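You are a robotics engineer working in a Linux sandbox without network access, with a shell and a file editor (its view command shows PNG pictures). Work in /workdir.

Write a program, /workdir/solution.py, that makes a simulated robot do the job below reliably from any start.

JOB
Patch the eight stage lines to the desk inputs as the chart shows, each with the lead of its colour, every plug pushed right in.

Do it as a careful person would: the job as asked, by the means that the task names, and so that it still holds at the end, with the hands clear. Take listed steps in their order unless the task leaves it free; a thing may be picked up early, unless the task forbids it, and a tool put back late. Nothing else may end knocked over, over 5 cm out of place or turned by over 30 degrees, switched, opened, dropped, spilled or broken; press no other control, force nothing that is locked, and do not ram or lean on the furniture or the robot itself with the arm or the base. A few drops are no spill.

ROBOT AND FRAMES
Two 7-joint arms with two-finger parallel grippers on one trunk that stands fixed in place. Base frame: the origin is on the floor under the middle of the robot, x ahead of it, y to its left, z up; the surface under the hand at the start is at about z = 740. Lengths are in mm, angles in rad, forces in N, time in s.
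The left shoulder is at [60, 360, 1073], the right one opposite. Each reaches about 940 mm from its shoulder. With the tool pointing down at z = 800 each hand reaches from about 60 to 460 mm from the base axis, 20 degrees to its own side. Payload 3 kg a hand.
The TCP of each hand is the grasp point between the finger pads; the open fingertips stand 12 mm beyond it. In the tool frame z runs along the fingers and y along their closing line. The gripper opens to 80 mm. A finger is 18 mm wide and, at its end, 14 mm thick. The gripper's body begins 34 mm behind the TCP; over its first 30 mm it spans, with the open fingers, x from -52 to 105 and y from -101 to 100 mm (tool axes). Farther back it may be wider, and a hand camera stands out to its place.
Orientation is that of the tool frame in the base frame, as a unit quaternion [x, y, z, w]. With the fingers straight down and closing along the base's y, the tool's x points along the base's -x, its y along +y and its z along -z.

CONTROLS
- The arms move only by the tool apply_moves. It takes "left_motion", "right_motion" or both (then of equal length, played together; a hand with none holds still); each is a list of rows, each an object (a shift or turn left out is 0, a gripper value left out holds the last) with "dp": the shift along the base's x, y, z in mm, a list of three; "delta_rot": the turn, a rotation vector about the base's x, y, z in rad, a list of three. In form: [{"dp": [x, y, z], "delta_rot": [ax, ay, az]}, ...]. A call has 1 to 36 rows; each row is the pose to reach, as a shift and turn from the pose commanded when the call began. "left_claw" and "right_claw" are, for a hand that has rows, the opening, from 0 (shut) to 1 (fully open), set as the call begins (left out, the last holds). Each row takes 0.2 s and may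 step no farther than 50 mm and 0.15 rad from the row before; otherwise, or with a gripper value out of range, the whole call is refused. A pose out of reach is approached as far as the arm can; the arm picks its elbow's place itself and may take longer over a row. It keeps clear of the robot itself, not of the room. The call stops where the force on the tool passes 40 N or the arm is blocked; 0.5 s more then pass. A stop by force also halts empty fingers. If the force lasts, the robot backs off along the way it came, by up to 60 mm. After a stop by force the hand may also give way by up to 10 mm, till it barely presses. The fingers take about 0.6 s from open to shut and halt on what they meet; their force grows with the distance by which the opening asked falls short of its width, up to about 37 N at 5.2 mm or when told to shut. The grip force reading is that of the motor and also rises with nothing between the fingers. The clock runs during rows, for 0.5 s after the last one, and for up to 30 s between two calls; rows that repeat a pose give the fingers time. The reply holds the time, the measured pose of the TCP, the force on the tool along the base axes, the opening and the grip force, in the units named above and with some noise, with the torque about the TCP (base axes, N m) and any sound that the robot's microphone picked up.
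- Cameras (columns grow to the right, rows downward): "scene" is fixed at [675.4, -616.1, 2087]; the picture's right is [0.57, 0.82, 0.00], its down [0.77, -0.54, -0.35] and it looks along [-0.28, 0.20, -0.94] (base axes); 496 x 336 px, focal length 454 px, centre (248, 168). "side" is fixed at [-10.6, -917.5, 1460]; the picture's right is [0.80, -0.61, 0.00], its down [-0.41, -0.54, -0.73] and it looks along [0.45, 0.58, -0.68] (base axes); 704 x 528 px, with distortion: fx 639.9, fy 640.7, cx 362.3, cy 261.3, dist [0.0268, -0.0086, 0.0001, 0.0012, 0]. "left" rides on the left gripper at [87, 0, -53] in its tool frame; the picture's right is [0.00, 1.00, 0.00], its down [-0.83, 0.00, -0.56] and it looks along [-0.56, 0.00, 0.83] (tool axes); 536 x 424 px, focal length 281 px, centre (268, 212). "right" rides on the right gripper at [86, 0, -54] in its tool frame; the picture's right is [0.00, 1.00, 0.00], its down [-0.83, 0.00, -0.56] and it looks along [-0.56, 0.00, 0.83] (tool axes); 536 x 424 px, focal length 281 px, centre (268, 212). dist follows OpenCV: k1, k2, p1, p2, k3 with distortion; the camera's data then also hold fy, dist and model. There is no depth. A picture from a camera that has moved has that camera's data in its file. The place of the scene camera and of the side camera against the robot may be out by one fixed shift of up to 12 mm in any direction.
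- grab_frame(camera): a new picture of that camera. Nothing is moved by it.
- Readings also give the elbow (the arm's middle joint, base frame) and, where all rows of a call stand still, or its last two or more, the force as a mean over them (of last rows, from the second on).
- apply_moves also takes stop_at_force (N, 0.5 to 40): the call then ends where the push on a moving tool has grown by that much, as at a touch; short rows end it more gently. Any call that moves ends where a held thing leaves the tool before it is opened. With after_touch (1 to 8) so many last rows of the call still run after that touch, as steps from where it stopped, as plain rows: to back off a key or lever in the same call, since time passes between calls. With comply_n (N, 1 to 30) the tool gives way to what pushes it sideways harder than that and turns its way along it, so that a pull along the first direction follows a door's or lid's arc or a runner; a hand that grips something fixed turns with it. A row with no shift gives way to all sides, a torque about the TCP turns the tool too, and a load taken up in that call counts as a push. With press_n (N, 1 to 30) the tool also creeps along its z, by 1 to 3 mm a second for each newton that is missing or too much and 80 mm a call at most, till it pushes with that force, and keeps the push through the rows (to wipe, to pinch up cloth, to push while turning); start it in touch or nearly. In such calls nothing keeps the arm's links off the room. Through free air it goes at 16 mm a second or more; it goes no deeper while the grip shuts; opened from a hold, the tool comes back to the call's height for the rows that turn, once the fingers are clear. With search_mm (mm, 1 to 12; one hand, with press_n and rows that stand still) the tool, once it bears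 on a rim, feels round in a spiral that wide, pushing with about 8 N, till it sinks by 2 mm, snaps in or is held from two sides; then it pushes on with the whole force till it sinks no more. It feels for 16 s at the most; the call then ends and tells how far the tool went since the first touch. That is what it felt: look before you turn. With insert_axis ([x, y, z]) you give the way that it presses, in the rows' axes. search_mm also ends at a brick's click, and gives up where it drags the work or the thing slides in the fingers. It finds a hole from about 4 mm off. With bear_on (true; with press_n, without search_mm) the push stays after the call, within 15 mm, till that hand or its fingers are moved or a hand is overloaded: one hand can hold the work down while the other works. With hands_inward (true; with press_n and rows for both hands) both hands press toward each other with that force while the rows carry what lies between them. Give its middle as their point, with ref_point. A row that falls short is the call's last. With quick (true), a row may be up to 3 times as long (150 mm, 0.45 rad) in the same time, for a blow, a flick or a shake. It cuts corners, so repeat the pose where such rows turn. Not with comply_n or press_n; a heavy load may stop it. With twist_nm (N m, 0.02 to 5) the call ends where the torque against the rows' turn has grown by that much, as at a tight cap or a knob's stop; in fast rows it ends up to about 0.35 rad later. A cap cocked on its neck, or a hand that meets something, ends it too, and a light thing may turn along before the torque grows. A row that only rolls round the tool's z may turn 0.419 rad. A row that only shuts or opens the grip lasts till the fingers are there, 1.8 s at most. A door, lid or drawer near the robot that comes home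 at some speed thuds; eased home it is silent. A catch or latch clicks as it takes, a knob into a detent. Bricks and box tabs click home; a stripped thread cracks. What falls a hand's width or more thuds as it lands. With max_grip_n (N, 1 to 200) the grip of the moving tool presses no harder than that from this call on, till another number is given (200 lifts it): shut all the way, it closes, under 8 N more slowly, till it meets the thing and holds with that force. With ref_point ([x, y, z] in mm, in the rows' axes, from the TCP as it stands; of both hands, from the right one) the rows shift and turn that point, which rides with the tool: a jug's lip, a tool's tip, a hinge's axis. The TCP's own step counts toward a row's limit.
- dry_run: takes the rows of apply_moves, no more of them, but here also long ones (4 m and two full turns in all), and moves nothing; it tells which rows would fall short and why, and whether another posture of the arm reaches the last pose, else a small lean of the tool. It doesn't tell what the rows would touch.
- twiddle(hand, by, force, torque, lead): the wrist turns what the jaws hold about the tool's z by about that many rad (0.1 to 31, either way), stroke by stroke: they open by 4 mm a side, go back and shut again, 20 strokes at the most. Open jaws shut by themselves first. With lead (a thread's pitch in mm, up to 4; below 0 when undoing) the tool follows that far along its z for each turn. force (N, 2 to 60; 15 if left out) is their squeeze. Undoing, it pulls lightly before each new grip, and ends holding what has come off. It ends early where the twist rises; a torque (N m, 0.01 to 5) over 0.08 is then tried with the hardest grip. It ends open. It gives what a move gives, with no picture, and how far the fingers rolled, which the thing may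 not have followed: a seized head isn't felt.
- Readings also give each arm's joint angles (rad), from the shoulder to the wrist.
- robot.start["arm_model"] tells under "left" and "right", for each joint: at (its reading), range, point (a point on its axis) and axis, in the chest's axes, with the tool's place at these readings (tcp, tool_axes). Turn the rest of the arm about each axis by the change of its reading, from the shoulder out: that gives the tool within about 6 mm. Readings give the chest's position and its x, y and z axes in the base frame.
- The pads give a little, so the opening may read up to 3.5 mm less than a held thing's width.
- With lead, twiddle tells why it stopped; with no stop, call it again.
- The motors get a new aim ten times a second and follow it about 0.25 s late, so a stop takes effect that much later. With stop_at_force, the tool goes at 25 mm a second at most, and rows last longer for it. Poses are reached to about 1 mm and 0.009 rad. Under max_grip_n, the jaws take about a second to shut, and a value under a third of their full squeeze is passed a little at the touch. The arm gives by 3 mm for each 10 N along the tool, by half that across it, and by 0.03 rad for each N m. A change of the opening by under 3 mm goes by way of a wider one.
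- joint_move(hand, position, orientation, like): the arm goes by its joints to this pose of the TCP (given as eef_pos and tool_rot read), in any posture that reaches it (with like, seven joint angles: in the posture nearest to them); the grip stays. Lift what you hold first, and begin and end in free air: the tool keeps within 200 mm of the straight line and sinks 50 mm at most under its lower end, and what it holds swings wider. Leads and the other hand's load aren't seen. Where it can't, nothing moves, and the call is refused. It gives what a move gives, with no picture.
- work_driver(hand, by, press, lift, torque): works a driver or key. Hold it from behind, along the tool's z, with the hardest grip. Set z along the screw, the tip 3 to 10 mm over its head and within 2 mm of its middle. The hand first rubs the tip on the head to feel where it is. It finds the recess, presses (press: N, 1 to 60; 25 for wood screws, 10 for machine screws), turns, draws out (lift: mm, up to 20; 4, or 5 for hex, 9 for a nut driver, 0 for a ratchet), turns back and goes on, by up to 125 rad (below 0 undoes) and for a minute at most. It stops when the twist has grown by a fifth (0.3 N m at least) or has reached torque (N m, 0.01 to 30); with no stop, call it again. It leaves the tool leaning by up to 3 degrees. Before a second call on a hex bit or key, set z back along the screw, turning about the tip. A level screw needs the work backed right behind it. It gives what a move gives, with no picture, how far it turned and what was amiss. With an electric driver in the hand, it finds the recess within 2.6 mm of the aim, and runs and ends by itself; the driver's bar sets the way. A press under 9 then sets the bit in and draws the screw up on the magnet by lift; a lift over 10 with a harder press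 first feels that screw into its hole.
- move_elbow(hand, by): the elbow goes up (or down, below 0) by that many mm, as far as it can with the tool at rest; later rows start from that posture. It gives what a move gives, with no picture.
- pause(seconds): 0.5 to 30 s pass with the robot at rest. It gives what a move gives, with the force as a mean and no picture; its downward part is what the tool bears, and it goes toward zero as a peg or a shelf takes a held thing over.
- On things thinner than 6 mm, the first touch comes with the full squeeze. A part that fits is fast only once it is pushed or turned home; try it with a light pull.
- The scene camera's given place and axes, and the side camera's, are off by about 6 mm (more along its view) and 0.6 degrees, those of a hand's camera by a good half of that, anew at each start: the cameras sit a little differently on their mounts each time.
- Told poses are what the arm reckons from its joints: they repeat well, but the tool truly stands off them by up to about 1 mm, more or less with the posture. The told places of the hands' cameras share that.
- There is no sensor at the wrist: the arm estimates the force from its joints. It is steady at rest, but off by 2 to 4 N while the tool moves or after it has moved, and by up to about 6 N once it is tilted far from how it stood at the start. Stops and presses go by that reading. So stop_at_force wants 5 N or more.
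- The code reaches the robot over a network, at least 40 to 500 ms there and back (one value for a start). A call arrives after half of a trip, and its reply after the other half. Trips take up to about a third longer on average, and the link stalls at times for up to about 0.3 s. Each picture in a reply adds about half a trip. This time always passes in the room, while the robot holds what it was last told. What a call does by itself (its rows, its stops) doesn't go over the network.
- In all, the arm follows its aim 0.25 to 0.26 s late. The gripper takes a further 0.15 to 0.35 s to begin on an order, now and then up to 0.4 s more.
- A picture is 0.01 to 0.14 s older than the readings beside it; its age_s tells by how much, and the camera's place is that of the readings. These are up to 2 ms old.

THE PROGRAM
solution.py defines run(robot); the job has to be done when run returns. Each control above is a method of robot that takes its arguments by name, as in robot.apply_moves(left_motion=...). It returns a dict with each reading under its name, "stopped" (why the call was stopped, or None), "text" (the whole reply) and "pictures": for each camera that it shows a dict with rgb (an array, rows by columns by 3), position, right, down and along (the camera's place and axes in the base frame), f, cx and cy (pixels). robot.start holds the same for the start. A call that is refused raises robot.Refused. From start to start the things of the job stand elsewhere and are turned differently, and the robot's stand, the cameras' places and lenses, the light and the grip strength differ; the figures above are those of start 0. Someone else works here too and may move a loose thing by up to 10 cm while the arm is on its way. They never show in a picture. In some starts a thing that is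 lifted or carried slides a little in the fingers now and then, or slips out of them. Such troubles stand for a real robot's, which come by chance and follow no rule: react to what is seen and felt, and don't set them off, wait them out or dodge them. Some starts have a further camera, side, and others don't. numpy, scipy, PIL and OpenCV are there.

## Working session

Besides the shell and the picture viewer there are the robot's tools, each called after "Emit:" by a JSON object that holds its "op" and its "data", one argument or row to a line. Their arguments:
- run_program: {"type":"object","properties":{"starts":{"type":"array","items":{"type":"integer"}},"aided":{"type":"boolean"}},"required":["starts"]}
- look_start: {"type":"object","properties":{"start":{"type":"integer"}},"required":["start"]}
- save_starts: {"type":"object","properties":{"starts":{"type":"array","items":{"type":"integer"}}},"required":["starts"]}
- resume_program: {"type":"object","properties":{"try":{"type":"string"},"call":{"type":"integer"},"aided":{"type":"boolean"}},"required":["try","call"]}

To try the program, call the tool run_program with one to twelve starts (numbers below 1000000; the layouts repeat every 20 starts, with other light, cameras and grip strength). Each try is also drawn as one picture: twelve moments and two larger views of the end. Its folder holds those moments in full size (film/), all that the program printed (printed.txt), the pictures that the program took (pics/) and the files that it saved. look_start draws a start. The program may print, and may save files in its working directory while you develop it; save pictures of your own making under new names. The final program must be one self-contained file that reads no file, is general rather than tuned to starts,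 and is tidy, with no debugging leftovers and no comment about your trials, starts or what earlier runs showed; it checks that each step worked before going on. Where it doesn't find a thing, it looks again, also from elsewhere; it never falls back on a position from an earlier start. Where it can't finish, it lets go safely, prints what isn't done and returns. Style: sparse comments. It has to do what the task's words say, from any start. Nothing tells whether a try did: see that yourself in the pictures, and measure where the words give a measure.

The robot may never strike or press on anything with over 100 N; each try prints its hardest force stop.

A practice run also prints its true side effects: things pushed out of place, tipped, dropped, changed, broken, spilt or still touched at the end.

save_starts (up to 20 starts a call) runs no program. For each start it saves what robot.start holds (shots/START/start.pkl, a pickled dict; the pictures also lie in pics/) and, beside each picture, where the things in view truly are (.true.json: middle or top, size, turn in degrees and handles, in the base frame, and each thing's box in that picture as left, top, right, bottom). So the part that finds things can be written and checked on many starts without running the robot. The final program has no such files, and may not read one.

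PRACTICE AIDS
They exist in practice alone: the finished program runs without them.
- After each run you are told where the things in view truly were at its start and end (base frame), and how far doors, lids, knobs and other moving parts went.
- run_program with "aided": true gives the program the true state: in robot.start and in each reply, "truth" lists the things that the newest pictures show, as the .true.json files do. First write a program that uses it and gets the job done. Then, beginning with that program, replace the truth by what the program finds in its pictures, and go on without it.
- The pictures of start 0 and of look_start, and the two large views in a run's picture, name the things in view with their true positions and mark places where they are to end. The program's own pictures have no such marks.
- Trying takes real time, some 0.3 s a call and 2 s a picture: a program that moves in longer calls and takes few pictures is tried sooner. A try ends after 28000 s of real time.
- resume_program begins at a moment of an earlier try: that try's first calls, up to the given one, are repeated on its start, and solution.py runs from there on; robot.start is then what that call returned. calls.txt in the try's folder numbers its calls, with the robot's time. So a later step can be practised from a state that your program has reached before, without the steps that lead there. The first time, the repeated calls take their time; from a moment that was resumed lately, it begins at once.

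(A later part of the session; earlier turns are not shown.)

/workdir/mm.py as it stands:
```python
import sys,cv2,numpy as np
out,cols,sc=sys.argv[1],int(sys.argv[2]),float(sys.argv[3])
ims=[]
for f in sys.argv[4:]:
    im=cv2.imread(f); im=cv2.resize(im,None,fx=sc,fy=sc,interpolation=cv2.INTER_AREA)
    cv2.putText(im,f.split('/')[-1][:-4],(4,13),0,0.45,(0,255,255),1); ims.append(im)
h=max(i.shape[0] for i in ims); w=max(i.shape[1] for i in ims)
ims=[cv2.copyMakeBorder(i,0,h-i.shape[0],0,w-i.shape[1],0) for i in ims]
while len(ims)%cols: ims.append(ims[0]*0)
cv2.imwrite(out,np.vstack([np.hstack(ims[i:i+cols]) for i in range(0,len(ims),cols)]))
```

```bash
cd /workdir && sed -n 305,416p src/d_job.py; cat ev.sh sl.sh; cat bpos.py
```

```text
        if not near:
            raise Trouble('the plug is not where it was seen')
        plug = near[0]
        others = [p for p in find_plugs([view], self.box.world(around), 70)
                  if p.score > 0.52 and np.linalg.norm((p.middle - plug.middle)[:2]) > 14]
        yaw = self.station()[1]
        for grip in [g for g in self.grips(plug, others) if g.cost < WORST_GRIP and abs(g.yaw - yaw) < 65][:15]:
            way = [eased(grip.pos + 90 * UP, grip.rot), eased(grip.pos - 50 * grip.rot[:, 2], grip.rot),
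                   (grip.pos - 20 * grip.rot[:, 2], grip.rot), (grip.pos, grip.rot)]
            if self.hand.can_reach(*way):
                break
        else:
            self.note('no grip', self.grips(plug, others)[0])
            raise OutOfReach('the plug lies where the hand cannot grip it')
        self.note('grip', round(grip.cost, 1), self.box.local(grip.pos), np.array(grip[3:]), len(others))
        self.hand.go(*way, opening=grip.opening, stop_at_force=12)
        if np.linalg.norm(self.hand.measured()[0] - grip.pos) > 4:
            raise OutOfReach('the hand met something above the plug')
        if not self.hand.go(opening=0, max_grip_n=LIGHT_GRIP):
            self.hand.shift(UP, opening=0, hold=5)
        self.check_hold()
        self.carrying = True
        self.missed.clear()

    def check_hold(self):
        if not 11 < self.hand.read('gripper_width') < 16:
            raise Trouble('no plug between the fingers')

    def wall_spot(self, colour):
        """Where along the box's near wall this lead's plugs are swung upright."""
        return min(JACKS[self.chart[colour][1], 1] + WALL_AHEAD, 132)

    def in_lane(self, colour):
        """For the other loose leads that lie in the lane ahead of this one's spot: (nearest y, colour)."""
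        points = [(self.box.local(plug.at(s)), other) for other, plugs in self.last_seen.items() if other != colour
                  for plug in plugs for s in (0, BOOT_END)]
        return sorted((y, other) for (x, y, _), other in points if x < LANE_X + 35 and y > self.wall_spot(colour) - 70)

    def lay_out(self, colour, x):
        """Lift the whole lead, and trail its other plug along the lane before the box."""
        y = self.wall_spot(colour)
        land = max(min([y + 290, 400] + [ahead - 45 for ahead, _ in self.in_lane(colour)]), y + 140)
        (x0, y0, _), yaw, _ = self.station()
        self.last_seen[colour] = []
        self.move(*self.route(([x0, y0, CARRY_Z], yaw, 0)), step=35)
        self.move(*self.route(([LANE_X, y0, CARRY_Z], yaw, 0), ([x, land, CARRY_Z], LAY_YAW, 0)), hold=2)
        self.check_hold()
        self.note('hanging')
        arc = [([x, land + (y - land) * t, z], LAY_YAW, 0) for t, z in ((0.1, 265), (0.35, 225), (0.7, 150), (0.93, 95))]
        self.move(*self.route(*arc), step=30)
        self.check_hold()
        self.note('laid')

    def bring_round(self, y):
        """Lift a lead's second plug high enough for the hand to turn clear of the cable, and turn it."""
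        (x0, y0, _), yaw, tilt = self.station()
        top = np.array([LANE_X - 10, np.clip(y0, y - 90, y + 75), 155])
        if not self.hand.shift(30 * UP, stop_at_force=8):
            raise Trouble('the lead is caught')
        for higher, swing in ((0, 10), (25, 45), (0, -35)):
            if (self.creep((top + higher * UP, np.clip(yaw + swing, -95, 200), tilt))
                    and self.creep(([top[0], (top[1] + y) / 2, 140 + higher], 0.25 * yaw, 28), ([top[0], y, 100], 0, 36))):
                return self.check_hold()
            self.note('snag', self.look(), [], self.here())
            self.check_hold()
            self.creep(([(x0 + top[0]) / 2, top[1], 80], yaw, tilt), limit=12)
        raise Trouble('the lead is caught')

    def upright(self, y):
        """Swing the plug upright in the fingers, with its tip against the box's near wall."""
        tip = np.array([-BOX_SIDE - SHAFT_R, y, -16.0])
        poses = []
        for t in (0, 0, 0.15, 0.3, 0.45, 0.6, 0.75, 0.88, 1):
            lean, rot = np.radians(50 - 48.5 * t), self.box.tool(0, 40 - 44 * t)
            pad = tip + GRIP_AT * np.array([-np.sin(lean), 0, np.cos(lean)]) - [0 if poses else 14, 0, 0]
            poses.append((self.box.world(pad) - PAD_DEPTH * rot[:, 2], rot))
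        self.move(*self.route((self.box.local(poses[0][0]) + [-8, 0, 40], 0, 36)), poses[0], stop_at_force=10)
        self.check_hold()
        self.note('at wall')
        self.move(*poses[1:], hold=1, stop_at_force=14)
        self.note('upright')
        self.hand.shift(self.box.axes @ [-6, 0, 0], hold=3, opening=0, max_grip_n=FULL_GRIP)
        self.check_hold()

    def look_at_held(self):
        """One picture, as a view in the tool's frame and as a view of the room."""
        self.check_hold()
        picture = self.hand.picture()
        return View({**picture, **self.hand.camera}, self.mount), View(picture, self.mount)

    def carry(self, colour, jack, tethered):
        """Take the upright plug to its jack, turning the hand so that the lead's loop stands untwisted."""
        far, near = JACKS[list(self.chart[colour]), 1]
        yaw = NEAR_YAW if not tethered else FAR_YAW if far > near else BACK_YAW
        level = CROSS_Z if tethered else 80
        (x0, y0, _), yaw0, _ = self.station()
        over = (JACKS[jack] + level * UP, yaw, 0)
        if not self.creep(([x0, y0 if tethered else JACKS[jack, 1], level], yaw0, 0), over):
            self.note('snag', self.look(), [], self.here())
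            self.rise()
            if not self.creep((JACKS[jack] + CROSS_Z * UP, yaw, 0)):
                raise Trouble('the lead is caught')
        for _ in range(2):
            if self.creep((JACKS[jack] + 84 * UP, yaw, 0), limit=12):
                break

    def sweep(self, mouth, rot, bearing):
        """Push cables away from a jack with the held plug, coming down beside it and circling it."""
        def beside(angle, height=2.0):
            return mouth + SWEEP_R * self.box.axes @ -toward_camera(bearing + angle) + height * UP, rot

        self.hand.go(beside(0, 20), beside(0), *[beside(a) for a in range(180, 541, 45)], stop_at_force=7)
#!/bin/bash
# ev.sh run starts... : events only
r=$1; shift
for s in "$@"; do echo "--- $s"; grep -nE '^=====|TROUBLE|snag|^PRESS|^PULL|MOVED|^no grip|pop|thud|passed its limit|^entered -?[0-7]\.|pushed False|swept' runs/${r}_start$s/log.txt | sed -E 's/apply_moves t=[0-9.]+ real=[0-9]+ //; s/ q=\[[^]]*\]//; s/\(the readings.*//; s/array//g; s/  */ /g; s/stopped in row ([0-9]+) \(right hand\): the force on the tool/stop\1/' | cut -c1-${W:-130} | awk '/=====/{printf "\n%s | ",$0; next}{printf "%s | ",$0}'; echo; done
#!/bin/bash
# sl.sh run start from to : short log
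sed -n "$3,$4p" runs/$1_start$2/log.txt | sed -E 's/apply_moves t=[0-9.]+ real=[0-9]+ rows=[0-9]+ //; s/\(the readings.*//; s/; the commanded.*//; s/array//g; s/  */ /g; s/stopped in row ([0-9]+) \(right hand\): the force on the tool/stop\1/; s/changed by as much as was asked/F/; s/\[ /[/g' | if [ -z "$Q" ]; then sed -E 's/ q=\[[^]]*\]//'; else cat; fi | cut -c1-${W:-200}
import re,sys,glob
for f in sorted(glob.glob(f'runs/{sys.argv[1]}_*/log.txt')):
    out=[];st=None
    for l in open(f):
        if l.startswith('in ') and l[3].isdigit(): st=int(l[3])
        m=re.match(r"n\d+_partner \[\('(\w+)', array\(\[(.*?)\]\), 'hd', (\S+), 'sl', (\S+), (\S+?)\)",l)
        if m and st:
            p=[float(x) for x in m[2].split(',')]
            out.append(f"{st}:({p[0]:.0f},{p[1]-(4.5-st)*34:+.0f} h{m[3]} s{m[4]})"); st=None
    print(f[5:-8],' '.join(out))
```

```bash
cd /workdir && ls runs | tail -30; ls runs/020_start41 | head -80; cat mock.py
```

```text
009_start3
010_start0
011_start0
011_start13
011_start16
011_start3
012_start16
013_start0
014_start16
015_start16
016_start0
016_start13
016_start16
016_start3
017_start0
017_start13
017_start16
017_start3
018_start20
018_start22
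018_start24
018_start27
019_start20
019_start22
019_start24
019_start27
020_start41
020_start42
020_start45
020_start46
calls.txt
film
film.png
log.txt
n001_lead.jpg
n001_lead.pkl
n002_side.jpg
n002_side.pkl
n003_pick.jpg
n003_pick.pkl
n004_held.jpg
n004_held.pkl
n005_partner.jpg
n005_partner.pkl
n006_side.jpg
n006_side.pkl
n007_pick.jpg
n007_pick.pkl
n008_TROUBLE.jpg
n008_TROUBLE.pkl
n009_held.jpg
n009_held.pkl
n010_held.jpg
n010_held.pkl
n011_snag.jpg
n011_snag.pkl
n012_inspect.jpg
n012_inspect.pkl
n013_partner.jpg
n013_partner.pkl
n014_side.jpg
n014_side.pkl
n015_pick.jpg
n015_pick.pkl
n016_TROUBLE.jpg
n016_TROUBLE.pkl
n017_held.jpg
n017_held.pkl
n018_held.jpg
n018_held.pkl
n019_held.jpg
n019_held.pkl
n020_partner.jpg
n020_partner.pkl
n021_side.jpg
n021_side.pkl
n022_pick.jpg
n022_pick.pkl
n023_held.jpg
n023_held.pkl
n024_lead.jpg
n024_lead.pkl
n025_side.jpg
n025_side.pkl
n026_pick.jpg
n026_pick.pkl
n027_held.jpg
n027_held.pkl
n028_partner.jpg
n028_partner.pkl
n029_side.jpg
n029_side.pkl
n030_pick.jpg
n030_pick.pkl
n031_TROUBLE.jpg
n031_TROUBLE.pkl
n032_TROUBLE.jpg
n032_TROUBLE.pkl
n033_snag.jpg
n033_snag.pkl
n034_lead.jpg
n034_lead.pkl
n035_side.jpg
n035_side.pkl
n036_pick.jpg
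n036_pick.pkl
n037_TROUBLE.jpg
n037_TROUBLE.pkl
n038_lead.jpg
n038_lead.pkl
import pickle,glob,os,sys,numpy as np
from scipy.spatial.transform import Rotation as R
lib=[]
for f in sum([glob.glob(f'/workdir/runs/{d}/*.pkl') for d in sys.argv[1:]],[]):
    o=pickle.load(open(f,'rb'))
    if 'right' in o.get('pictures',{}): lib.append(o['pictures']['right'])
class M:
    class Refused(Exception): pass
    def __init__(s):
        s.start=pickle.load(open('/workdir/shots/0/start.pkl','rb')); s.o=dict(s.start); s.n=0
    def apply_moves(s,**k):
        s.o=dict(s.o); s.o['text']='heard: snap' if s.n%400<60 else ''; s.n+=1
        for h in('left','right'):
            if h+'_motion' in k:
                rows=k[h+'_motion']; assert 1<=len(rows)<=36
                last=(np.zeros(3),R.identity())
                for r in rows:
                    c=(np.array(r['dp']),R.from_rotvec(r['delta_rot']))
                    assert np.linalg.norm(c[0]-last[0])<=50 and (c[1]*last[1].inv()).magnitude()<=.15
                    last=c
                s.o[h+'_eef_pos']=(np.array(s.o[h+'_eef_pos'])+last[0]).tolist()
                s.o[h+'_tool_rot']=(last[1]*R.from_quat(s.o[h+'_tool_rot'])).as_quat().tolist()
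                if h+'_claw' in k: s.o[h+'_gripper_width']=k[h+'_claw']*80 or 13.2
        return s.o
    def dry_run(s,**k): return dict(text='every row is in reach')
    def pause(s,**k): return s.o
    def joint_move(s,hand,position,orientation,like=None):
        s.o=dict(s.o); s.o[hand+'_eef_pos']=list(position); s.o[hand+'_tool_rot']=list(orientation); return s.o
    def grab_frame(s,camera):
        if camera!='right': return dict(pictures={camera:s.start['pictures'][camera]})
        rot=R.from_quat(s.o['right_tool_rot']).as_matrix(); c=np.array(s.o['right_eef_pos'])+rot@[86,0,-54]; a=rot@[-.56,0,.83]
        return dict(pictures={'right':min(lib,key=lambda p:np.linalg.norm(p['position']-c)+150*np.linalg.norm(p['along']-a))})
os.makedirs('/workdir/tmp/mock',exist_ok=True); os.chdir('/workdir/tmp/mock'); os.system('rm -f n0* n1* n2*')
g={}; exec(compile(open('/workdir/solution.py').read(),'/workdir/solution.py','exec'),g); g['held_plug']=lambda v,c,r=None: g['Plug']([1,0,61],[0,0,-1],.5,c); g['LEADS']=int(os.environ.get('LEADS',2)); g['run'](M())
```

```bash
cd /workdir && for r in 016 017 018 019 020; do python3 bpos.py $r; done; grep -n "_VARIANTS = " tmp/*.py runs/01[789]_*/*.py 2>/dev/null | cut -c1-400 | head; ls runs/019_start20 | grep -v '^n[0-9]'; diff tmp/src_017/d_job.py tmp/src_019/d_job.py | head -80
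```

```text
016_start0 8:(-180,+90 h120 s22) 8:(-119,+178 h104 s20) 7:(-174,+29 h143 s23) 7:(-136,+86 h118 s-7) 4:(-180,+98 h117 s24) 6:(105,-9 h-71 s25) 5:(-186,+77 h126 s21) 3:(-137,+150 h100 s25) 2:(-179,+119 h119 s25) 1:(-141,+144 h105 s9)
016_start13 8:(-167,+43 h136 s43) 7:(-177,+122 h120 s21) 4:(-127,+169 h118 s11) 6:(-182,+83 h121 s11) 5:(-178,+75 h119 s14) 3:(-191,+122 h122 s5) 2:(-181,+118 h118 s9) 1:(-178,+122 h118 s27)
016_start16 8:(-179,+62 h122 s16) 7:(-185,+51 h136 s42) 4:(-138,+162 h104 s9) 6:(121,-25 h-99 s-10) 5:(-187,+82 h114 s7) 3:(-123,+157 h97 s6) 2:(-177,+130 h120 s22) 1:(-177,+108 h119 s22)
016_start3 8:(-154,+146 h100 s4) 7:(-177,+100 h120 s25) 4:(-169,+9 h152 s46) 6:(98,-199 h-124 s-6) 5:(-189,+28 h144 s25) 3:(-116,+87 h109 s1) 2:(-176,+119 h99 s37) 1:(-226,+41 h-71 s50)
017_start0 8:(-109,+174 h118 s14) 7:(-111,+135 h101 s25) 4:(-115,+164 h119 s22)
017_start13 8:(-158,+91 h-178 s7) 7:(-132,+138 h107 s2) 4:(-122,+159 h122 s22)
017_start16 8:(-122,+167 h117 s25) 7:(-122,+141 h100 s23) 4:(-125,+153 h122 s22)
017_start3 8:(-141,+152 h100 s1) 7:(-115,+134 h91 s2) 4:(-118,+174 h105 s9)
018_start20 8:(-93,+185 h98 s5) 8:(-83,+81 h100 s3) 8:(-119,+135 h91 s23) 7:(-101,+173 h119 s24) 7:(-87,+69 h83 s47) 7:(-120,+117 h99 s26) 4:(-111,+162 h114 s24) 6:(120,+50 h-98 s-1) 5:(-113,+181 h113 s7) 3:(-129,+156 h114 s2) 2:(-101,+186 h131 s23) 1:(-117,+131 h98 s25)
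018_start22 8:(-97,+175 h91 s24) 8:(-90,+95 h98 s23) 8:(-123,+148 h91 s24) 7:(-97,+155 h94 s22) 7:(-81,+68 h91 s2) 7:(-122,+109 h97 s2) 4:(-117,+168 h119 s7) 6:(-132,+178 h103 s6) 5:(-130,+163 h113 s23) 5:(-94,+130 h177 s26) 3:(-117,+156 h99 s22) 2:(-124,+150 h108 s23) 1:(-124,+140 h104 s23)
018_start24 8:(-97,+183 h96 s24) 8:(-83,+94 h98 s4) 8:(-122,+144 h91 s5) 7:(-98,+161 h115 s26) 7:(-88,+64 h81 s46) 7:(-122,+111 h105 s2) 4:(-120,+165 h114 s24) 6:(-134,+174 h107 s22) 5:(-121,+167 h118 s23) 3:(-129,+158 h108 s22) 3:(-46,+126 h160 s0) 2:(-123,+168 h106 s24) 1:(-123,+143 h107 s4)
018_start27 8:(-99,+183 h101 s22) 8:(-88,+78 h103 s3) 8:(-124,+144 h91 s24) 7:(-113,+136 h98 s24) 4:(-116,+170 h116 s23) 6:(-121,+178 h120 s23) 5:(-121,+170 h113 s24) 3:(-115,+140 h89 s24) 2:(-99,+172 h135 s7) 1:(-130,+121 h178 s7)
019_start20 
019_start22 
019_start24 
019_start27 
020_start41 8:(-175,+39 h-153 s23) 8:(-101,+95 h112 s6) 8:(-146,+112 h120 s3) 7:(-104,+156 h100 s23) 6:(-128,+141 h76 s6) 5:(-117,+168 h93 s23) 3:(-122,+162 h132 s3) 2:(-208,+94 h122 s21) 1:(-106,+136 h133 s1) 4:(-111,+164 h99 s7)
020_start42 8:(-102,+181 h103 s20) 8:(-116,+100 h120 s2) 7:(-114,+158 h100 s3) 4:(-122,+157 h122 s22) 6:(-125,+173 h124 s5) 5:(-120,+154 h124 s22) 3:(-133,+156 h117 s2) 2:(-128,+146 h110 s3) 1:(-123,+167 h113 s2)
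020_start45 8:(-109,+172 h112 s23) 7:(-117,+158 h109 s0) 4:(-121,+159 h121 s21) 6:(118,+2 h-69 s-3) 5:(-117,+150 h122 s24) 3:(-129,+139 h108 s3) 2:(-99,+176 h137 s5) 1:(-134,+153 h120 s1)
020_start46 8:(-109,+176 h113 s22) 7:(-110,+153 h107 s0) 4:(-129,+163 h121 s20) 6:(-176,+103 h173 s6) 5:(-114,+153 h123 s22) 3:(-115,+145 h98 s2) 2:(-131,+166 h115 s2) 1:(-178,+118 h125 s23)
runs/017_start0/solution.py:1242:_VARIANTS = {0: dict(LEADS=3,TRAIL_X=-90,NEAR_YAW=-70), 3: dict(LEADS=3,TRAIL_X=-90,WALL_AHEAD=85), 13: dict(LEADS=3,WALL_AHEAD=85,NEAR_YAW=-70), 16: dict(LEADS=3,TRAIL_X=-115,LAY_YAW=-60,NEAR_YAW=-70)}
runs/017_start13/solution.py:1242:_VARIANTS = {0: dict(LEADS=3,TRAIL_X=-90,NEAR_YAW=-70), 3: dict(LEADS=3,TRAIL_X=-90,WALL_AHEAD=85), 13: dict(LEADS=3,WALL_AHEAD=85,NEAR_YAW=-70), 16: dict(LEADS=3,TRAIL_X=-115,LAY_YAW=-60,NEAR_YAW=-70)}
runs/017_start16/solution.py:1242:_VARIANTS = {0: dict(LEADS=3,TRAIL_X=-90,NEAR_YAW=-70), 3: dict(LEADS=3,TRAIL_X=-90,WALL_AHEAD=85), 13: dict(LEADS=3,WALL_AHEAD=85,NEAR_YAW=-70), 16: dict(LEADS=3,TRAIL_X=-115,LAY_YAW=-60,NEAR_YAW=-70)}
runs/017_start3/solution.py:1242:_VARIANTS = {0: dict(LEADS=3,TRAIL_X=-90,NEAR_YAW=-70), 3: dict(LEADS=3,TRAIL_X=-90,WALL_AHEAD=85), 13: dict(LEADS=3,WALL_AHEAD=85,NEAR_YAW=-70), 16: dict(LEADS=3,TRAIL_X=-115,LAY_YAW=-60,NEAR_YAW=-70)}
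runs/018_start20/solution.py:1249:_VARIANTS = {20: dict(), 22: dict(FAR_YAW=-50), 27: dict(FAR_YAW=-15), 24: dict(FAR_YAW=30)}
runs/018_start22/solution.py:1249:_VARIANTS = {20: dict(), 22: dict(FAR_YAW=-50), 27: dict(FAR_YAW=-15), 24: dict(FAR_YAW=30)}
runs/018_start24/solution.py:1249:_VARIANTS = {20: dict(), 22: dict(FAR_YAW=-50), 27: dict(FAR_YAW=-15), 24: dict(FAR_YAW=30)}
runs/018_start27/solution.py:1249:_VARIANTS = {20: dict(), 22: dict(FAR_YAW=-50), 27: dict(FAR_YAW=-15), 24: dict(FAR_YAW=30)}
runs/019_start20/solution.py:1261:_VARIANTS = {}
runs/019_start22/solution.py:1261:_VARIANTS = {}
calls.txt
film
film.png
log.txt
pics
printed.txt
solution.py
6,7c6,7
< NEAR_YAW, FAR_YAW = -30, 75
< TRAIL_X, WALL_AHEAD, LAY_YAW = -125.0, 40, 0
---
> NEAR_YAW, FAR_YAW = -70, -70
> TRAIL_X, WALL_AHEAD, LAY_YAW = -120.0, 40, -60
85c85
<         for ahead, swing, limit in ((0, 0, 6), (45, 0, 6), (0, 45, 6), (-35, 0, 6), (30, -45, 6), (10, 0, 25)):
---
>         for ahead, swing, limit in ((0, 0, 5), (0, 45, 6), (0, 95, 6), (0, -45, 6), (45, 0, 6), (-35, 0, 6), (10, 0, 25)):
188c188
<         """The plug of a loose lead that is the easier to take, and the view that shows it."""
---
>         """The plug of a loose lead that is the easier to take."""
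204c204
<                            + abs(self.box.local(p.middle)[0]) / 100), view
---
>                            + abs(self.box.local(p.middle)[0]) / 100)
208c208
<         """The loose plug of a lead whose other plug is in the anchor jack, and the view that shows it."""
---
>         """The loose plug of a lead whose other plug is in the anchor jack."""
221c221
<                 found = self.plugs_in([view], colour, [place[0] - 35, y, level], 300, slopes=(0.05, 0.4, 0.8), count=10)
---
>                 found = self.plugs_in([view], colour, [place[0] - 35, y, level], 300, slopes=(0.05, 0.4, 0.8), count=8)
225c225
<                     return max(found, key=merit), view
---
>                     return max(found, key=merit)
280,281c280,281
<     def pick(self, plug, first_view):
<         """Grip a plug lightly, after a close look at it."""
---
>     def pick(self, plug):
>         """Grip a plug lightly, after a close look from its side and one along it."""
285c285,290
<         self.fly(self.box.local(grip.pos) + 110 * UP, grip.yaw, max(grip.tilt, 0), opening=42)
---
>         above = self.box.local(grip.pos) + 115 * UP
>         self.fly(above, grip.yaw - np.copysign(75, grip.yaw), -5, opening=42)
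>         side = self.look()
>         self.note('side', side, [])
>         if not self.creep((above, grip.yaw, np.clip(grip.tilt, 0, 15)), limit=10):
>             raise Trouble('the hand met something above the plug')
288,290c293,296
<         for views in ([first_view, view], [view]):
<             near = self.plugs_in(views, colour, around, 60, slopes=(0.03, 0.25, 0.5, 0.8),
<                                  lifts=(-8, 0, 8, 16) if len(views) > 1 else (0,))
---
>         lifts = (-BOARD_THICKNESS, 0, 10) if place[0] < BOARD_EDGE + 25 else (0, 10)
>         for views in ([side, view], [view], [side]):
>             near = self.plugs_in(views, colour, around, 60, slopes=(0, 0.14, 0.3, 0.55, 0.8),
>                                  lifts=lifts if len(views) > 1 else (0,), count=4)
313c319,320
<         self.hand.go(opening=0, max_grip_n=LIGHT_GRIP)
---
>         if not self.hand.go(opening=0, max_grip_n=LIGHT_GRIP):
>             self.hand.shift(UP, opening=0, hold=5)
389,391c396,400
<         for station in (([x0, y0 if tethered else JACKS[jack, 1], level], yaw0, 0), (JACKS[jack] + level * UP, yaw, 0)):
<             if not self.creep(station):
<                 raise Trouble('the lead is caught')
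---
>         way = [([x0, y0 if tethered else JACKS[jack, 1], level], yaw0, 0), (JACKS[jack] + level * UP, yaw, 0)]
>         if tethered:
>             way.insert(1, ([10, JACKS[self.chart[colour][1], 1] + 55, level], yaw0, 0))
>         if not self.creep(*way):
>             raise Trouble('the lead is caught')
508c517
<             self.pick(*self.find_partner(colour, anchor))
---
>             self.pick(self.find_partner(colour, anchor))
511c520
<             self.pick(*self.find_lead(colour))
---
>             self.pick(self.find_lead(colour))
```

```bash
cd /workdir && W=70 ./ev.sh 020 41 42 45 46 | cut -c1-900; cat t20.py
```

```text
--- 41

11:===== white | 57:no grip Grip(cost=np.float64(13.961757428351994), pos=([ 289.6, -29 | 60:n008_TROUBLE [] the plug lies where the hand cannot grip it | 63:PULL 8 | 68: #60 rows=16 p=[ -27.1 -118.7 83.1] F=[-0.1, -0.3, -1.0] w=13.2 hea | 81:entered -0.3 | 94:n011_snag [] [ -31.8 -108.1 141.6] | 109:no grip Grip(cost=np.float64(19.34556875001005), pos=([ 360.5, -25 | 112:n016_TROUBLE [] the plug lies where the hand cannot grip it | 115:PULL 8 | 120: #98 rows=16 p=[ -27.9 -118.8 82.8] F=[0.9, -1.1, -2.9] w=13.2 hea | 133:entered 0.2 | 138:entered -0.2 | 
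185:===== blue | 231:no grip Grip(cost=np.float64(16.62592368201472), pos=([ 357.3, -15 | 234:n031_TROUBLE [] the plug lies where the hand cannot grip it | 237:PULL 7 | 242: #191 rows=16 p=[-27.1 -84.2 82.3] F=[0.2, 0.2, -0.7] w=14.6 heard | 244:n032_TROUBLE [] the lead is caught | 250:n033_snag [] [-124.7 -35.4 119.6] | 255:BOX MOVED [-43.8 25.6 0. ] -20.23260304016909 | 262:no grip Grip(cost=np.float64(16.921716549161445), pos=([ 319.4, -1 | 265:n037_TROUBLE [] the plug lies where the hand cannot grip it | 276:no grip Grip(cost=np.float64(16.95531889487319), pos=([ 319.3, -15 | 279:n041_TROUBLE [] the plug lies where the hand cannot grip it | 302:n049_TROUBLE [] the plug is not where it was seen | 325:n057_TROUBLE [] the plug is not where it was seen | 351:n066_TROUBLE [] the plug is not where it was seen | 
354:===== yellow | 367: #288 rows=12 p=[-144.3 177.1 213.9] F=[-0.3, 0.7, -1.8] w=0.0 hea | 368:n070_TROUBLE [] the arm did not get there | 382:no grip Grip(cost=np.float64(7.119324012987845), pos=([339.3, 19.3 | 385:n074_TROUBLE [] the plug lies where the hand cannot grip it | 398:no grip Grip(cost=np.float64(11.318694811103635), pos=([309.7, 19. | 401:n078_TROUBLE [] the plug lies where the hand cannot grip it | 416:no grip Grip(cost=np.float64(7.152624332219073), pos=([339. , 19.2 | 419:n082_TROUBLE [] the plug lies where the hand cannot grip it | 432:no grip Grip(cost=np.float64(11.560710806253182), pos=([309.5, 19. | 435:n086_TROUBLE [] the plug lies where the hand cannot grip it | 460:n094_TROUBLE [] the plug is not where it was seen | 485:n103_TROUBLE [] the lead is not in sight | 508:n111_TROUBLE [] the plug is not where it was seen | 
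511:===== grey | 523: #409 rows=1 p=[ 133.8 -235. -35.6] F=[0.5, 1.8, 0.1] w=13.2 stop1 | 584:n120_snag [] [ 25.7 -118.6 70.7] | 
603:===== green | 674:n134_snag [] [24.8 45.7 68.6] | 
681:===== purple | 710:entered -0.9 | 
758:===== red | 793:n149_snag [] [-31.9 94.4 137.9] | 
834:===== orange | 898:entered -0.3 | 
911:===== inspection | 
978:===== blue | 987:no grip Grip(cost=np.float64(29.94774994332778), pos=([ 319.6, -15 | 990:n185_TROUBLE [] the plug lies where the hand cannot grip it | 1001:no grip Grip(cost=np.float64(28.966209828261814), pos=([ 319.6, - | 1004:n189_TROUBLE [] the plug lies where the hand cannot grip it | 1029:n197_TROUBLE [] the plug is not where it was seen | 1052:n205_TROUBLE [] the plug is not where it was seen | 1078:n214_TROUBLE [] the plug is not where it was seen | 1104:n223_TROUBLE [] the plug is not where it was seen | 1129:n232_TROUBLE [] the lead is not in sight | 1154:n241_TROUBLE [] the lead is not in sight | 
1157:===== yellow | 1187:entered 2.6 | 1195:pushed False [ 2.7 -0.5 19.6] [-3.2, 4.9, -1.8] | 1202:n249_swept [] 90 | 1204:entered 1.4 | 1245:entered 1.1 | 1253:pushed False [ 1.9 -0.3 27.4] [-6.1, -5.3, 27.5] | 
1262:===== inspection | 
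1319:===== blue | 1328:no grip Grip(cost=np.float64(27.660240740579475), pos=([ 317.7, - | 1331:n273_TROUBLE [] the plug lies where the hand cannot grip it | 1342:no grip Grip(cost=np.float64(28.749510228169335), pos=([ 317.6, - | 1345:n277_TROUBLE [] the plug lies where the hand cannot grip it | 1368:n285_TROUBLE [] the plug is not where it was seen | 1391:n293_TROUBLE [] the plug is not where it was seen | 1417:n302_TROUBLE [] the plug is not where it was seen | 1443:n311_TROUBLE [] the plug is not where it was seen | 1468:n320_TROUBLE [] the lead is not in sight | 1493:n329_TROUBLE [] the lead is not in sight | 
1496:===== inspection | 
--- 42

11:===== white | 57:no grip Grip(cost=np.float64(10.540767911918111), pos=([ 360.5, -26 | 60:n008_TROUBLE [] the plug lies where the hand cannot grip it | 63:PULL 8 | 68: #60 rows=16 p=[ -27.8 -118.5 82.7] F=[2.1, -0.5, -1.7] w=13.0 hear | 
123:===== blue | 135: #112 rows=1 p=[ 78.8 240.9 -34.7] F=[-0.8, -1.5, 0.6] w=17.9 stop | 
195:===== yellow | 257:entered 0.4 | 270:n031_snag [] [ 25.4 -50.9 64.8] | 
277:===== grey | 306:entered -0.7 | 
358:===== green | 389:pushed False [ 1.1 -0.7 28.3] [-6.4, 2.6, 23.3] | 400:n049_swept [] 90 | 437:entered 1.0 | 
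450:===== purple | 461: #357 rows=4 p=[ -40. -239.5 -34.8] F=[-0.2, -3.6, -1.4] w=25.6 st | 
521:===== red | 533: #412 rows=1 p=[-118.5 -240.7 -34.9] F=[1.8, -1.9, -0.9] w=13.8 st | 569: #439 rows=1 p=[-125.1 226.1 -34.3] F=[1.0, -1.2, 0.0] w=13.4 stop | 584:entered 3.3 | 
596:===== orange | 644: #497 rows=4 p=[-120.6 279. -35. ] F=[0.2, -0.6, -0.8] w=41.9 stop | 
667:===== inspection | 
--- 45

11:===== white | 74:entered 0.5 | 80:entered 1.3 | 
93:===== blue | 
164:===== yellow | 
235:===== grey | 304:n035_snag [] [ 21.2 -121.4 71.6] | 307:n036_snag [] [ 20.2 -123. 71.6] | 310:n037_snag [] [ 20.2 -122.8 72.4] | 313:n038_snag [] [ 21.4 -121. 96.1] | 316:n039_snag [] [ -1.6 -135.9 87.8] | 
323:===== green | 354:pushed False [ 2.5 0.9 27.2] [-4.6, 1.2, 25.7] | 365:n047_swept [] 90 | 367:entered -0.4 | 373:entered 0.6 | 379:entered 0.3 | 383:pushed False [-0.3 0.5 31.7] [-5.3, 2.3, 24.9] | 394:n052_swept [] 270 | 396:entered 0.1 | 405:pushed False [-0.1 0.5 31.4] [-3.3, -1.0, 26.8] | 416:n056_swept [] 0 | 420:pushed False [ 0.5 0.4 27.8] [-4.7, 2.7, 25.1] | 431:n059_swept [] 180 | 436:pushed False [-0.4 0.2 32. ] [-3.1, -2.1, 25.3] | 447:n062_swept [] 45 | 452:pushed False [-0.3 0.4 31.7] [-3.7, -0.3, 24.1] | 463:n065_swept [] 225 | 467:pushed False [-0.9 0.7 28.7] [-4.8, 0.1, 23.4] | 
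511:===== purple | 
580:===== red | 629:n085_TROUBLE [] the lead is caught | 
664:===== orange | 735:PULL 5 | 747:pushed False [-0.5 -0.8 23.6] [-1.9, -0.7, 5.5] | 758:n101_swept [] 90 | 762:pushed False [ 0.1 -1.4 24.1] [-2.9, 0.0, 6.5] | 773:n104_swept [] 270 | 777:pushed False [ 0.3 -1.2 26.9] [-6.6, -1.0, 24.4] | 788:n107_swept [] 0 | 793:pushed False [-0.7 -1.6 31.6] [-5.0, 0.1, 24.6] | 804:n110_swept [] 180 | 808:pushed False [-0.8 -1.3 27.3] [-4.5, -1.9, 23.1] | 819:n113_swept [] 45 | 824:pushed False [ 0.4 -1.7 30.4] [-7.0, -2.1, 27.5] | 835:n116_swept [] 225 | 
844:===== inspection | 894:PRESS E 0.0 | 
--- 46

11:===== white | 79:n009_snag [] [ 21.8 -94. 77.2] | 
88:===== blue | 
160:===== yellow | 
231:===== grey | 302:n035_snag [] [ 23. -119.3 68.2] | 
309:===== green | 342:pushed False [-0.5 -0.1 33.6] [-3.6, -4.1, 28.2] | 353:n043_swept [] 90 | 358:pushed False [-1.6 -0.1 31.2] [-7.4, -2.8, 32.4] | 369:n046_swept [] 270 | 373:pushed False [-0.9 0.1 29.7] [-3.6, -3.3, 24.6] | 384:n049_swept [] 0 | 386:entered 3.0 | 
434:===== purple | 
505:===== red | 
574:===== orange | 
645:===== inspection | 
import sys,pickle,glob,cv2,numpy as np
exec(open('src/a_head.py').read())
# t20.py first last run... : rectified views of the box in partner / lead / end pictures
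a,b=int(sys.argv[1]),int(sys.argv[2]); rows=[]
for d in sys.argv[3:]:
    ims=[]; last=None
    for f in sorted(glob.glob(f'runs/{d}/n*_partner.pkl')+glob.glob(f'runs/{d}/n*_end.pkl')):
        o=pickle.load(open(f,'rb')); n=len(o['seated'])
        if n==last: continue
        last=n
        if not a<=n<=b: continue
        v=View(o['pictures']['right'],o['mount']); bx=Box(*o['box'])
        x,y=np.mgrid[130:-130:-0.8,170:-190:-0.8]
        im=v.sample(bx.world(np.stack([x,y,0*x+30],-1)),v.rgb)[:,:,::-1]
        im=np.clip(255*(im/255.)**0.75,0,255).astype(np.uint8).copy()
        cv2.putText(im,d+' '+''.join(JACK_NAMES[j] for j in o['seated']),(4,14),0,0.5,(0,255,255),1); ims.append(im)
    rows.append(ims)
n=max(map(len,rows))
cv2.imwrite('tmp/o.png',np.vstack([np.hstack(r+[r[0]*0]*(n-len(r))) for r in rows]))
```

```bash
cd /workdir && python3 t20.py 5 9 016_start0 016_start3 020_start45 020_start46 020_start42
```

```text
(no output)
```

View /workdir/tmp/o.png

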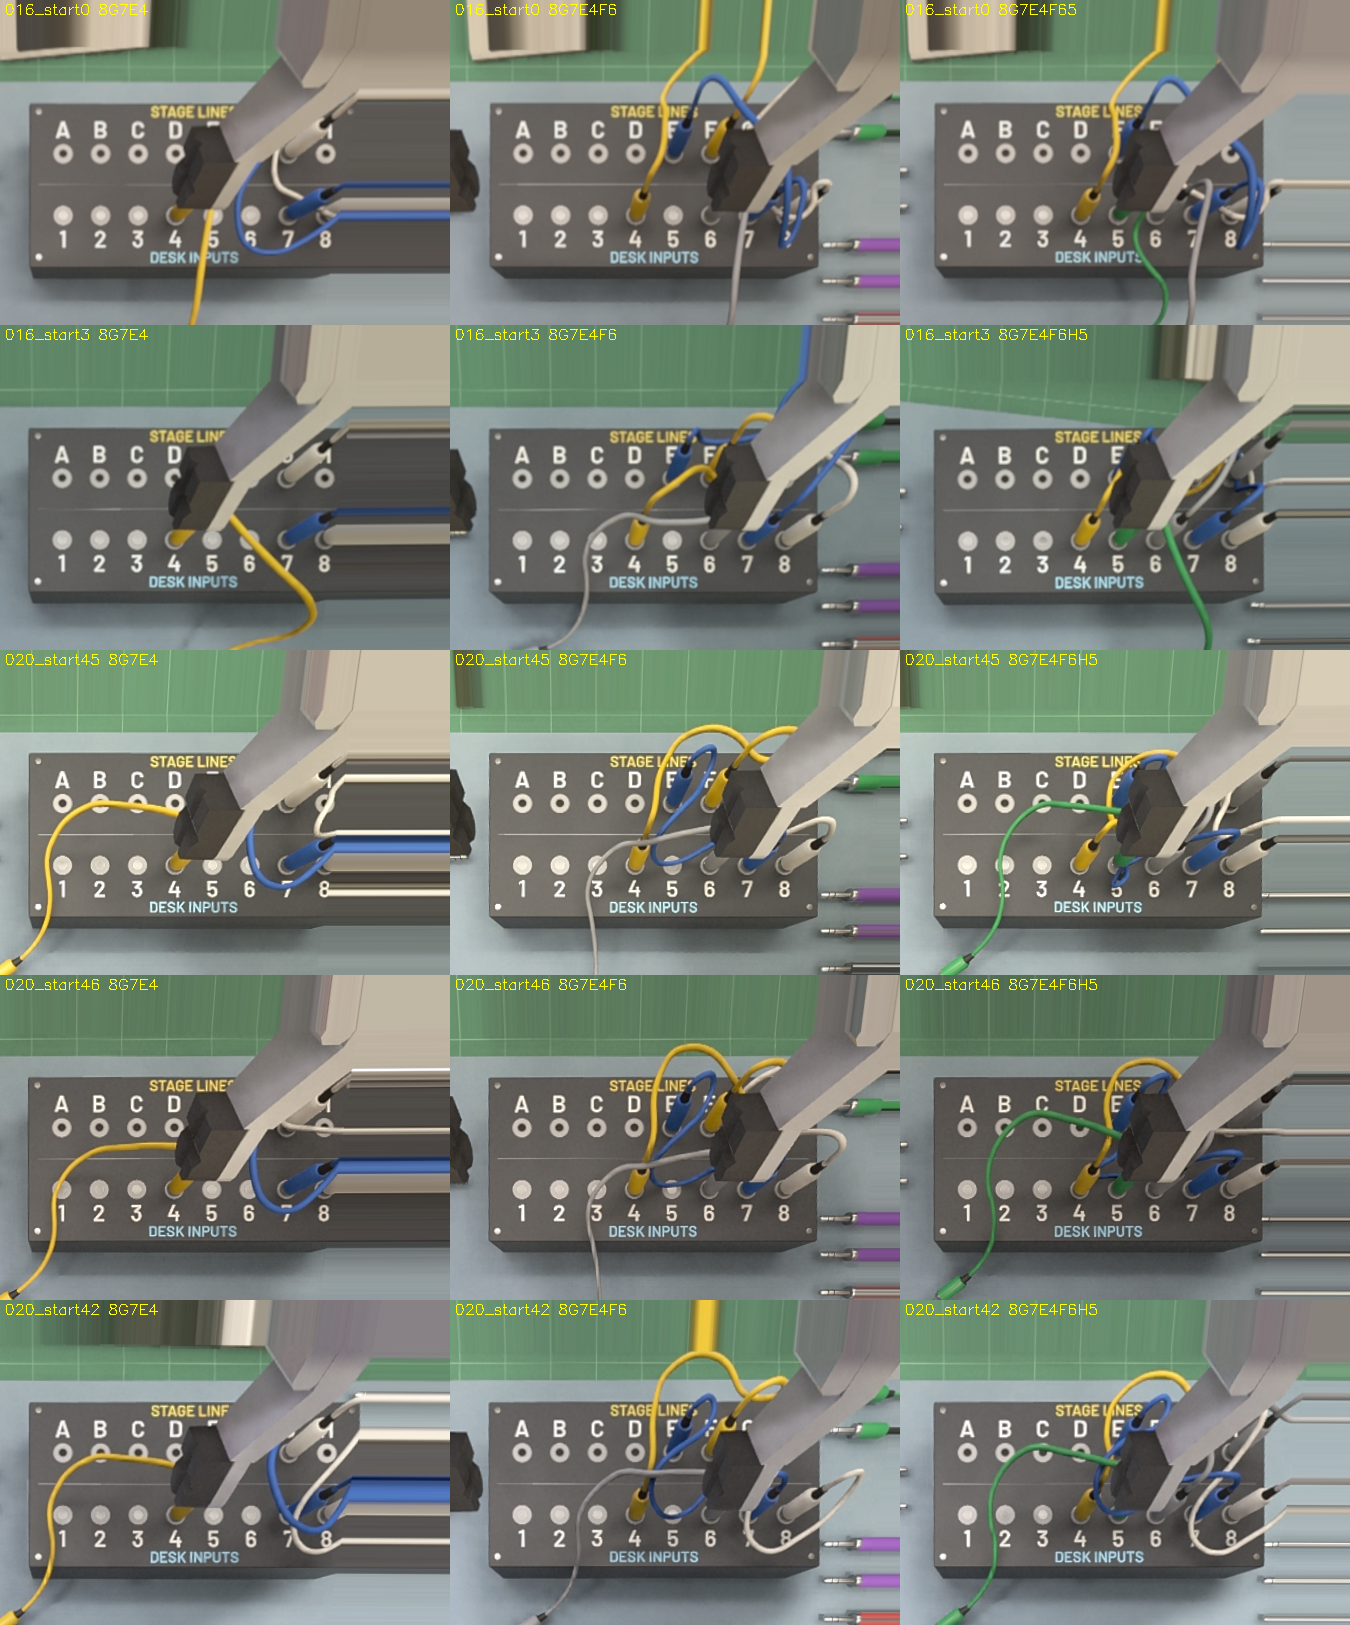

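```bash
cd /workdir && Q=1 W=260 ./sl.sh 020 41 354 402; python3 mm.py tmp/o.png 3 0.8 runs/020_start41/n071_*.jpg runs/020_start41/n073_*.jpg runs/020_start41/n077_*.jpg runs/020_start41/n034_*.jpg runs/020_start41/n046_*.jpg runs/020_start41/n048_*.jpg
```

```text
===== yellow
 #278 p=[-90.3 165.1 170.6] F=[-0.5, 0.9, -0.9] w=79.9 q=[0.4, 0.1, 0.3, 2.3, 0.4, 1.1, 0.8]
 box 0.85 0.72 [-0.1 -0.5 0. ] -0.28
n067_lead [('yellow', ([-177., 158., -41.]), 'hd', -91, 'sl', 0, 0.65), ('yellow', ([-143., 171., -41.]), 'hd', -91, 'sl', 0, 0.63)]
 #280 p=[-145. 177.4 170. ] F=[0.2, 1.3, 0.1] w=42.0 q=[0.6, -0.1, 0.4, 2.5, -0.1, 0.7, 1.3]
 #281 p=[-144.4 177.6 79.3] F=[-0.6, -0.9, -0.1] w=42.0 q=[0.6, 0.1, 0.4, 2.5, -0.3, 0.5, 1.4]
n068_side []
 #283 p=[-144.2 178.3 80. ] F=[0.7, 0.5, 0.9] w=42.0 q=[2.2, 0.4, -1.2, 2.4, 0.6, 0.6, 2.1]
n069_pick [('yellow', ([-142., 170., -42.]), 'hd', -90, 'sl', 0, 0.63)]
 #285 dry every row is in reach
grip 0.6 [-144. 176.5 -35.7] [-69.6 -0.1 0. 0. 1.4 26. ] 1
 #286 p=[-143.9 177. -35.4] F=[0.2, 0.9, 0.1] w=25.9 q=[1.9, 0.7, -0.8, 2.3, 1.1, 0.5, 1.7]
 #287 p=[-143.7 177. -35.5] F=[1.2, 0.4, -2.7] w=13.2 q=[1.9, 0.7, -0.8, 2.3, 1.1, 0.5, 1.7]
 #288 p=[-144.3 177.1 213.9] F=[-0.3, 0.7, -1.8] w=0.0 q=[2.6, 0.8, -1.8, 2.3, 0.9, 1.2, 1.9] heard: thud stopped in row 9 (right hand): the held thing left the tool
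n070_TROUBLE [] the arm did not get there
 #290 p=[-143.3 176.6 213.5] F=[0.5, 0.1, -2.1] w=25.9 q=[2.6, 0.8, -1.8, 2.3, 0.9, 1.2, 1.9]
 #291 p=[-142.8 176.6 213.5] F=[1.1, -1.0, -1.5] w=25.9 q=[2.6, 0.9, -1.8, 2.3, 0.9, 1.2, 1.8]
 #292 p=[-69. 99.6 279.6] F=[0.3, 0.9, -1.4] w=25.9 q=[2.6, 0.8, -2.1, 2.4, 0.7, 1.3, 0.5]
 #293 joint_move t=697.1 real=1186 rows=0 p=[-69.7 99.9 280. ] F=[1.0, -1.2, -1.2] w=25.9 q=[0.3, -0.4, 0.4, 2.4, 0.2, 1.1, 0.9]
 #294 p=[-85.4 150.3 170.1] F=[-0.1, 1.6, -0.3] w=79.4 q=[0.3, 0.0, 0.4, 2.3, 0.4, 1.1, 0.8]
 box 0.89 0.75 [-0.2 -0.1 0. ] -0.24
n071_lead [('yellow', ([-173., 158., -41.]), 'hd', -104, 'sl', 1, 0.64), ('yellow', ([-146., 168., -41.]), 'hd', -113, 'sl', 1, 0.64)]
 #296 p=[-146. 176.1 170.8] F=[1.3, -0.8, -0.7] w=46.6 q=[0.4, -0.1, 0.5, 2.5, -0.1, 0.8, 1.7]
 #297 p=[-146.3 175.2 80.9] F=[1.2, -2.0, -2.1] w=41.5 q=[0.4, 0.1, 0.5, 2.5, -0.3, 0.5, 1.9]
n072_side []
 #299 p=[-145.1 175.4 80.8] F=[-1.1, -0.8, 0.5] w=41.5 q=[2.4, 1.1, -1.5, 2.4, 1.3, 1.2, 2.1]
n073_pick [('yellow', ([-146., 167., -41.]), 'hd', -112, 'sl', -1, 0.62)]
 #301 dry right hand would fall short: row 1, 2, 3, 4 (row 1: joint 7 at its end (1 is at the shoulder); short by 22.0 mm and 0.489 rad; another posture of the arm reaches the last pose)
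no grip Grip(cost=np.float64(7.119324012987845), pos=([339.3, 19.3, 763.8]), rot=([[0.8, 0.6, 0. ],
 [0.6, -0.8, -0.1],
 [-0. , 0.1, -1. ]]), yaw=np.float64(-122.09505571118602), tilt=np.float64(-0.7043584609604092), roll=4, skew=-30, back=np.float64(3.8765287580654686), opening=46)
n074_TROUBLE [] the plug lies where the hand cannot grip it
 #303 p=[-146.1 175.5 80.8] F=[1.4, 0.7, -0.2] w=26.4 q=[2.4, 1.1, -1.5, 2.4, 1.3, 1.2, 2.1]
 #304 p=[-145.9 175.2 169.8] F=[-0.4, -1.8, -3.2] w=26.4 q=[2.5, 1.3, -1.7, 2.3, 1.2, 1.5, 2.1]
 #305 p=[-70.9 100.6 280.4] F=[0.2, -0.7, -0.1] w=26.4 q=[2.5, 1.0, -2.0, 2.4, 0.8, 1.4, 0.4]
 #306 joint_move t=730.2 real=1212 rows=0 p=[-69.7 100. 280.2] F=[-0.6, 0.0, 0.0] w=26.4 q=[0.3, -0.4, 0.4, 2.4, 0.2, 1.1, 0.9]
 #307 p=[-91. 163.4 170.3] F=[-0.8, 1.4, -0.1] w=79.7 q=[0.3, 0.1, 0.4, 2.3, 0.4, 1.1, 0.8]
 box 0.86 0.74 [-0.4 -0.3 0. ] -0.24
n075_lead [('yellow', ([-173., 158., -41.]), 'hd', -104, 'sl', 2, 0.64), ('yellow', ([-146., 168., -41.]), 'hd', -112, 'sl', 1, 0.63)]
 #309 p=[-174.7 164.2 170.1] F=[-0.2, -2.6, 0.4] w=44.9 q=[0.4, -0.2, 0.6, 2.5, -0.0, 0.7, 1.5]
 #310 p=[-175.2 164.3 81.5] F=[0.9, -0.2, -0.9] w=41.8 q=[0.4, 0.1, 0.6, 2.6, -0.3, 0.5, 1.8]
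n076_side []
 #312 p=[-174.1 164.8 81.7] F=[0.6, 0.4, -1.2] w=41.8 q=[2.5, 0.7, -1.4, 2.5, 1.1, 0.9, 2.1]
n077_pick [('yellow', ([-173., 158., -41.]), 'hd', -103, 'sl', 0, 0.63)]
no grip Grip(cost=np.float64(11.318694811103635), pos=([309.7, 19.4, 762.4]), rot=([[0.5, 0.9, -0. ],
 [0.9, -0.5, -0. ],
 [-0. , 0. , -1. ]]), yaw=np.float64(-97.47496254515204), tilt=np.float64(-0.26764051543530926), roll=0, skew=-15, back=np.float64(2.513030282635204), opening=46)
n078_TROUBLE [] the plug lies where the hand cannot grip it
 #315 p=[-175.2 164. 81.7] F=[0.9, 0.1, -1.1] w=26.9 q=[2.5, 0.7, -1.4, 2.5, 1.1, 0.9, 2.1]
```

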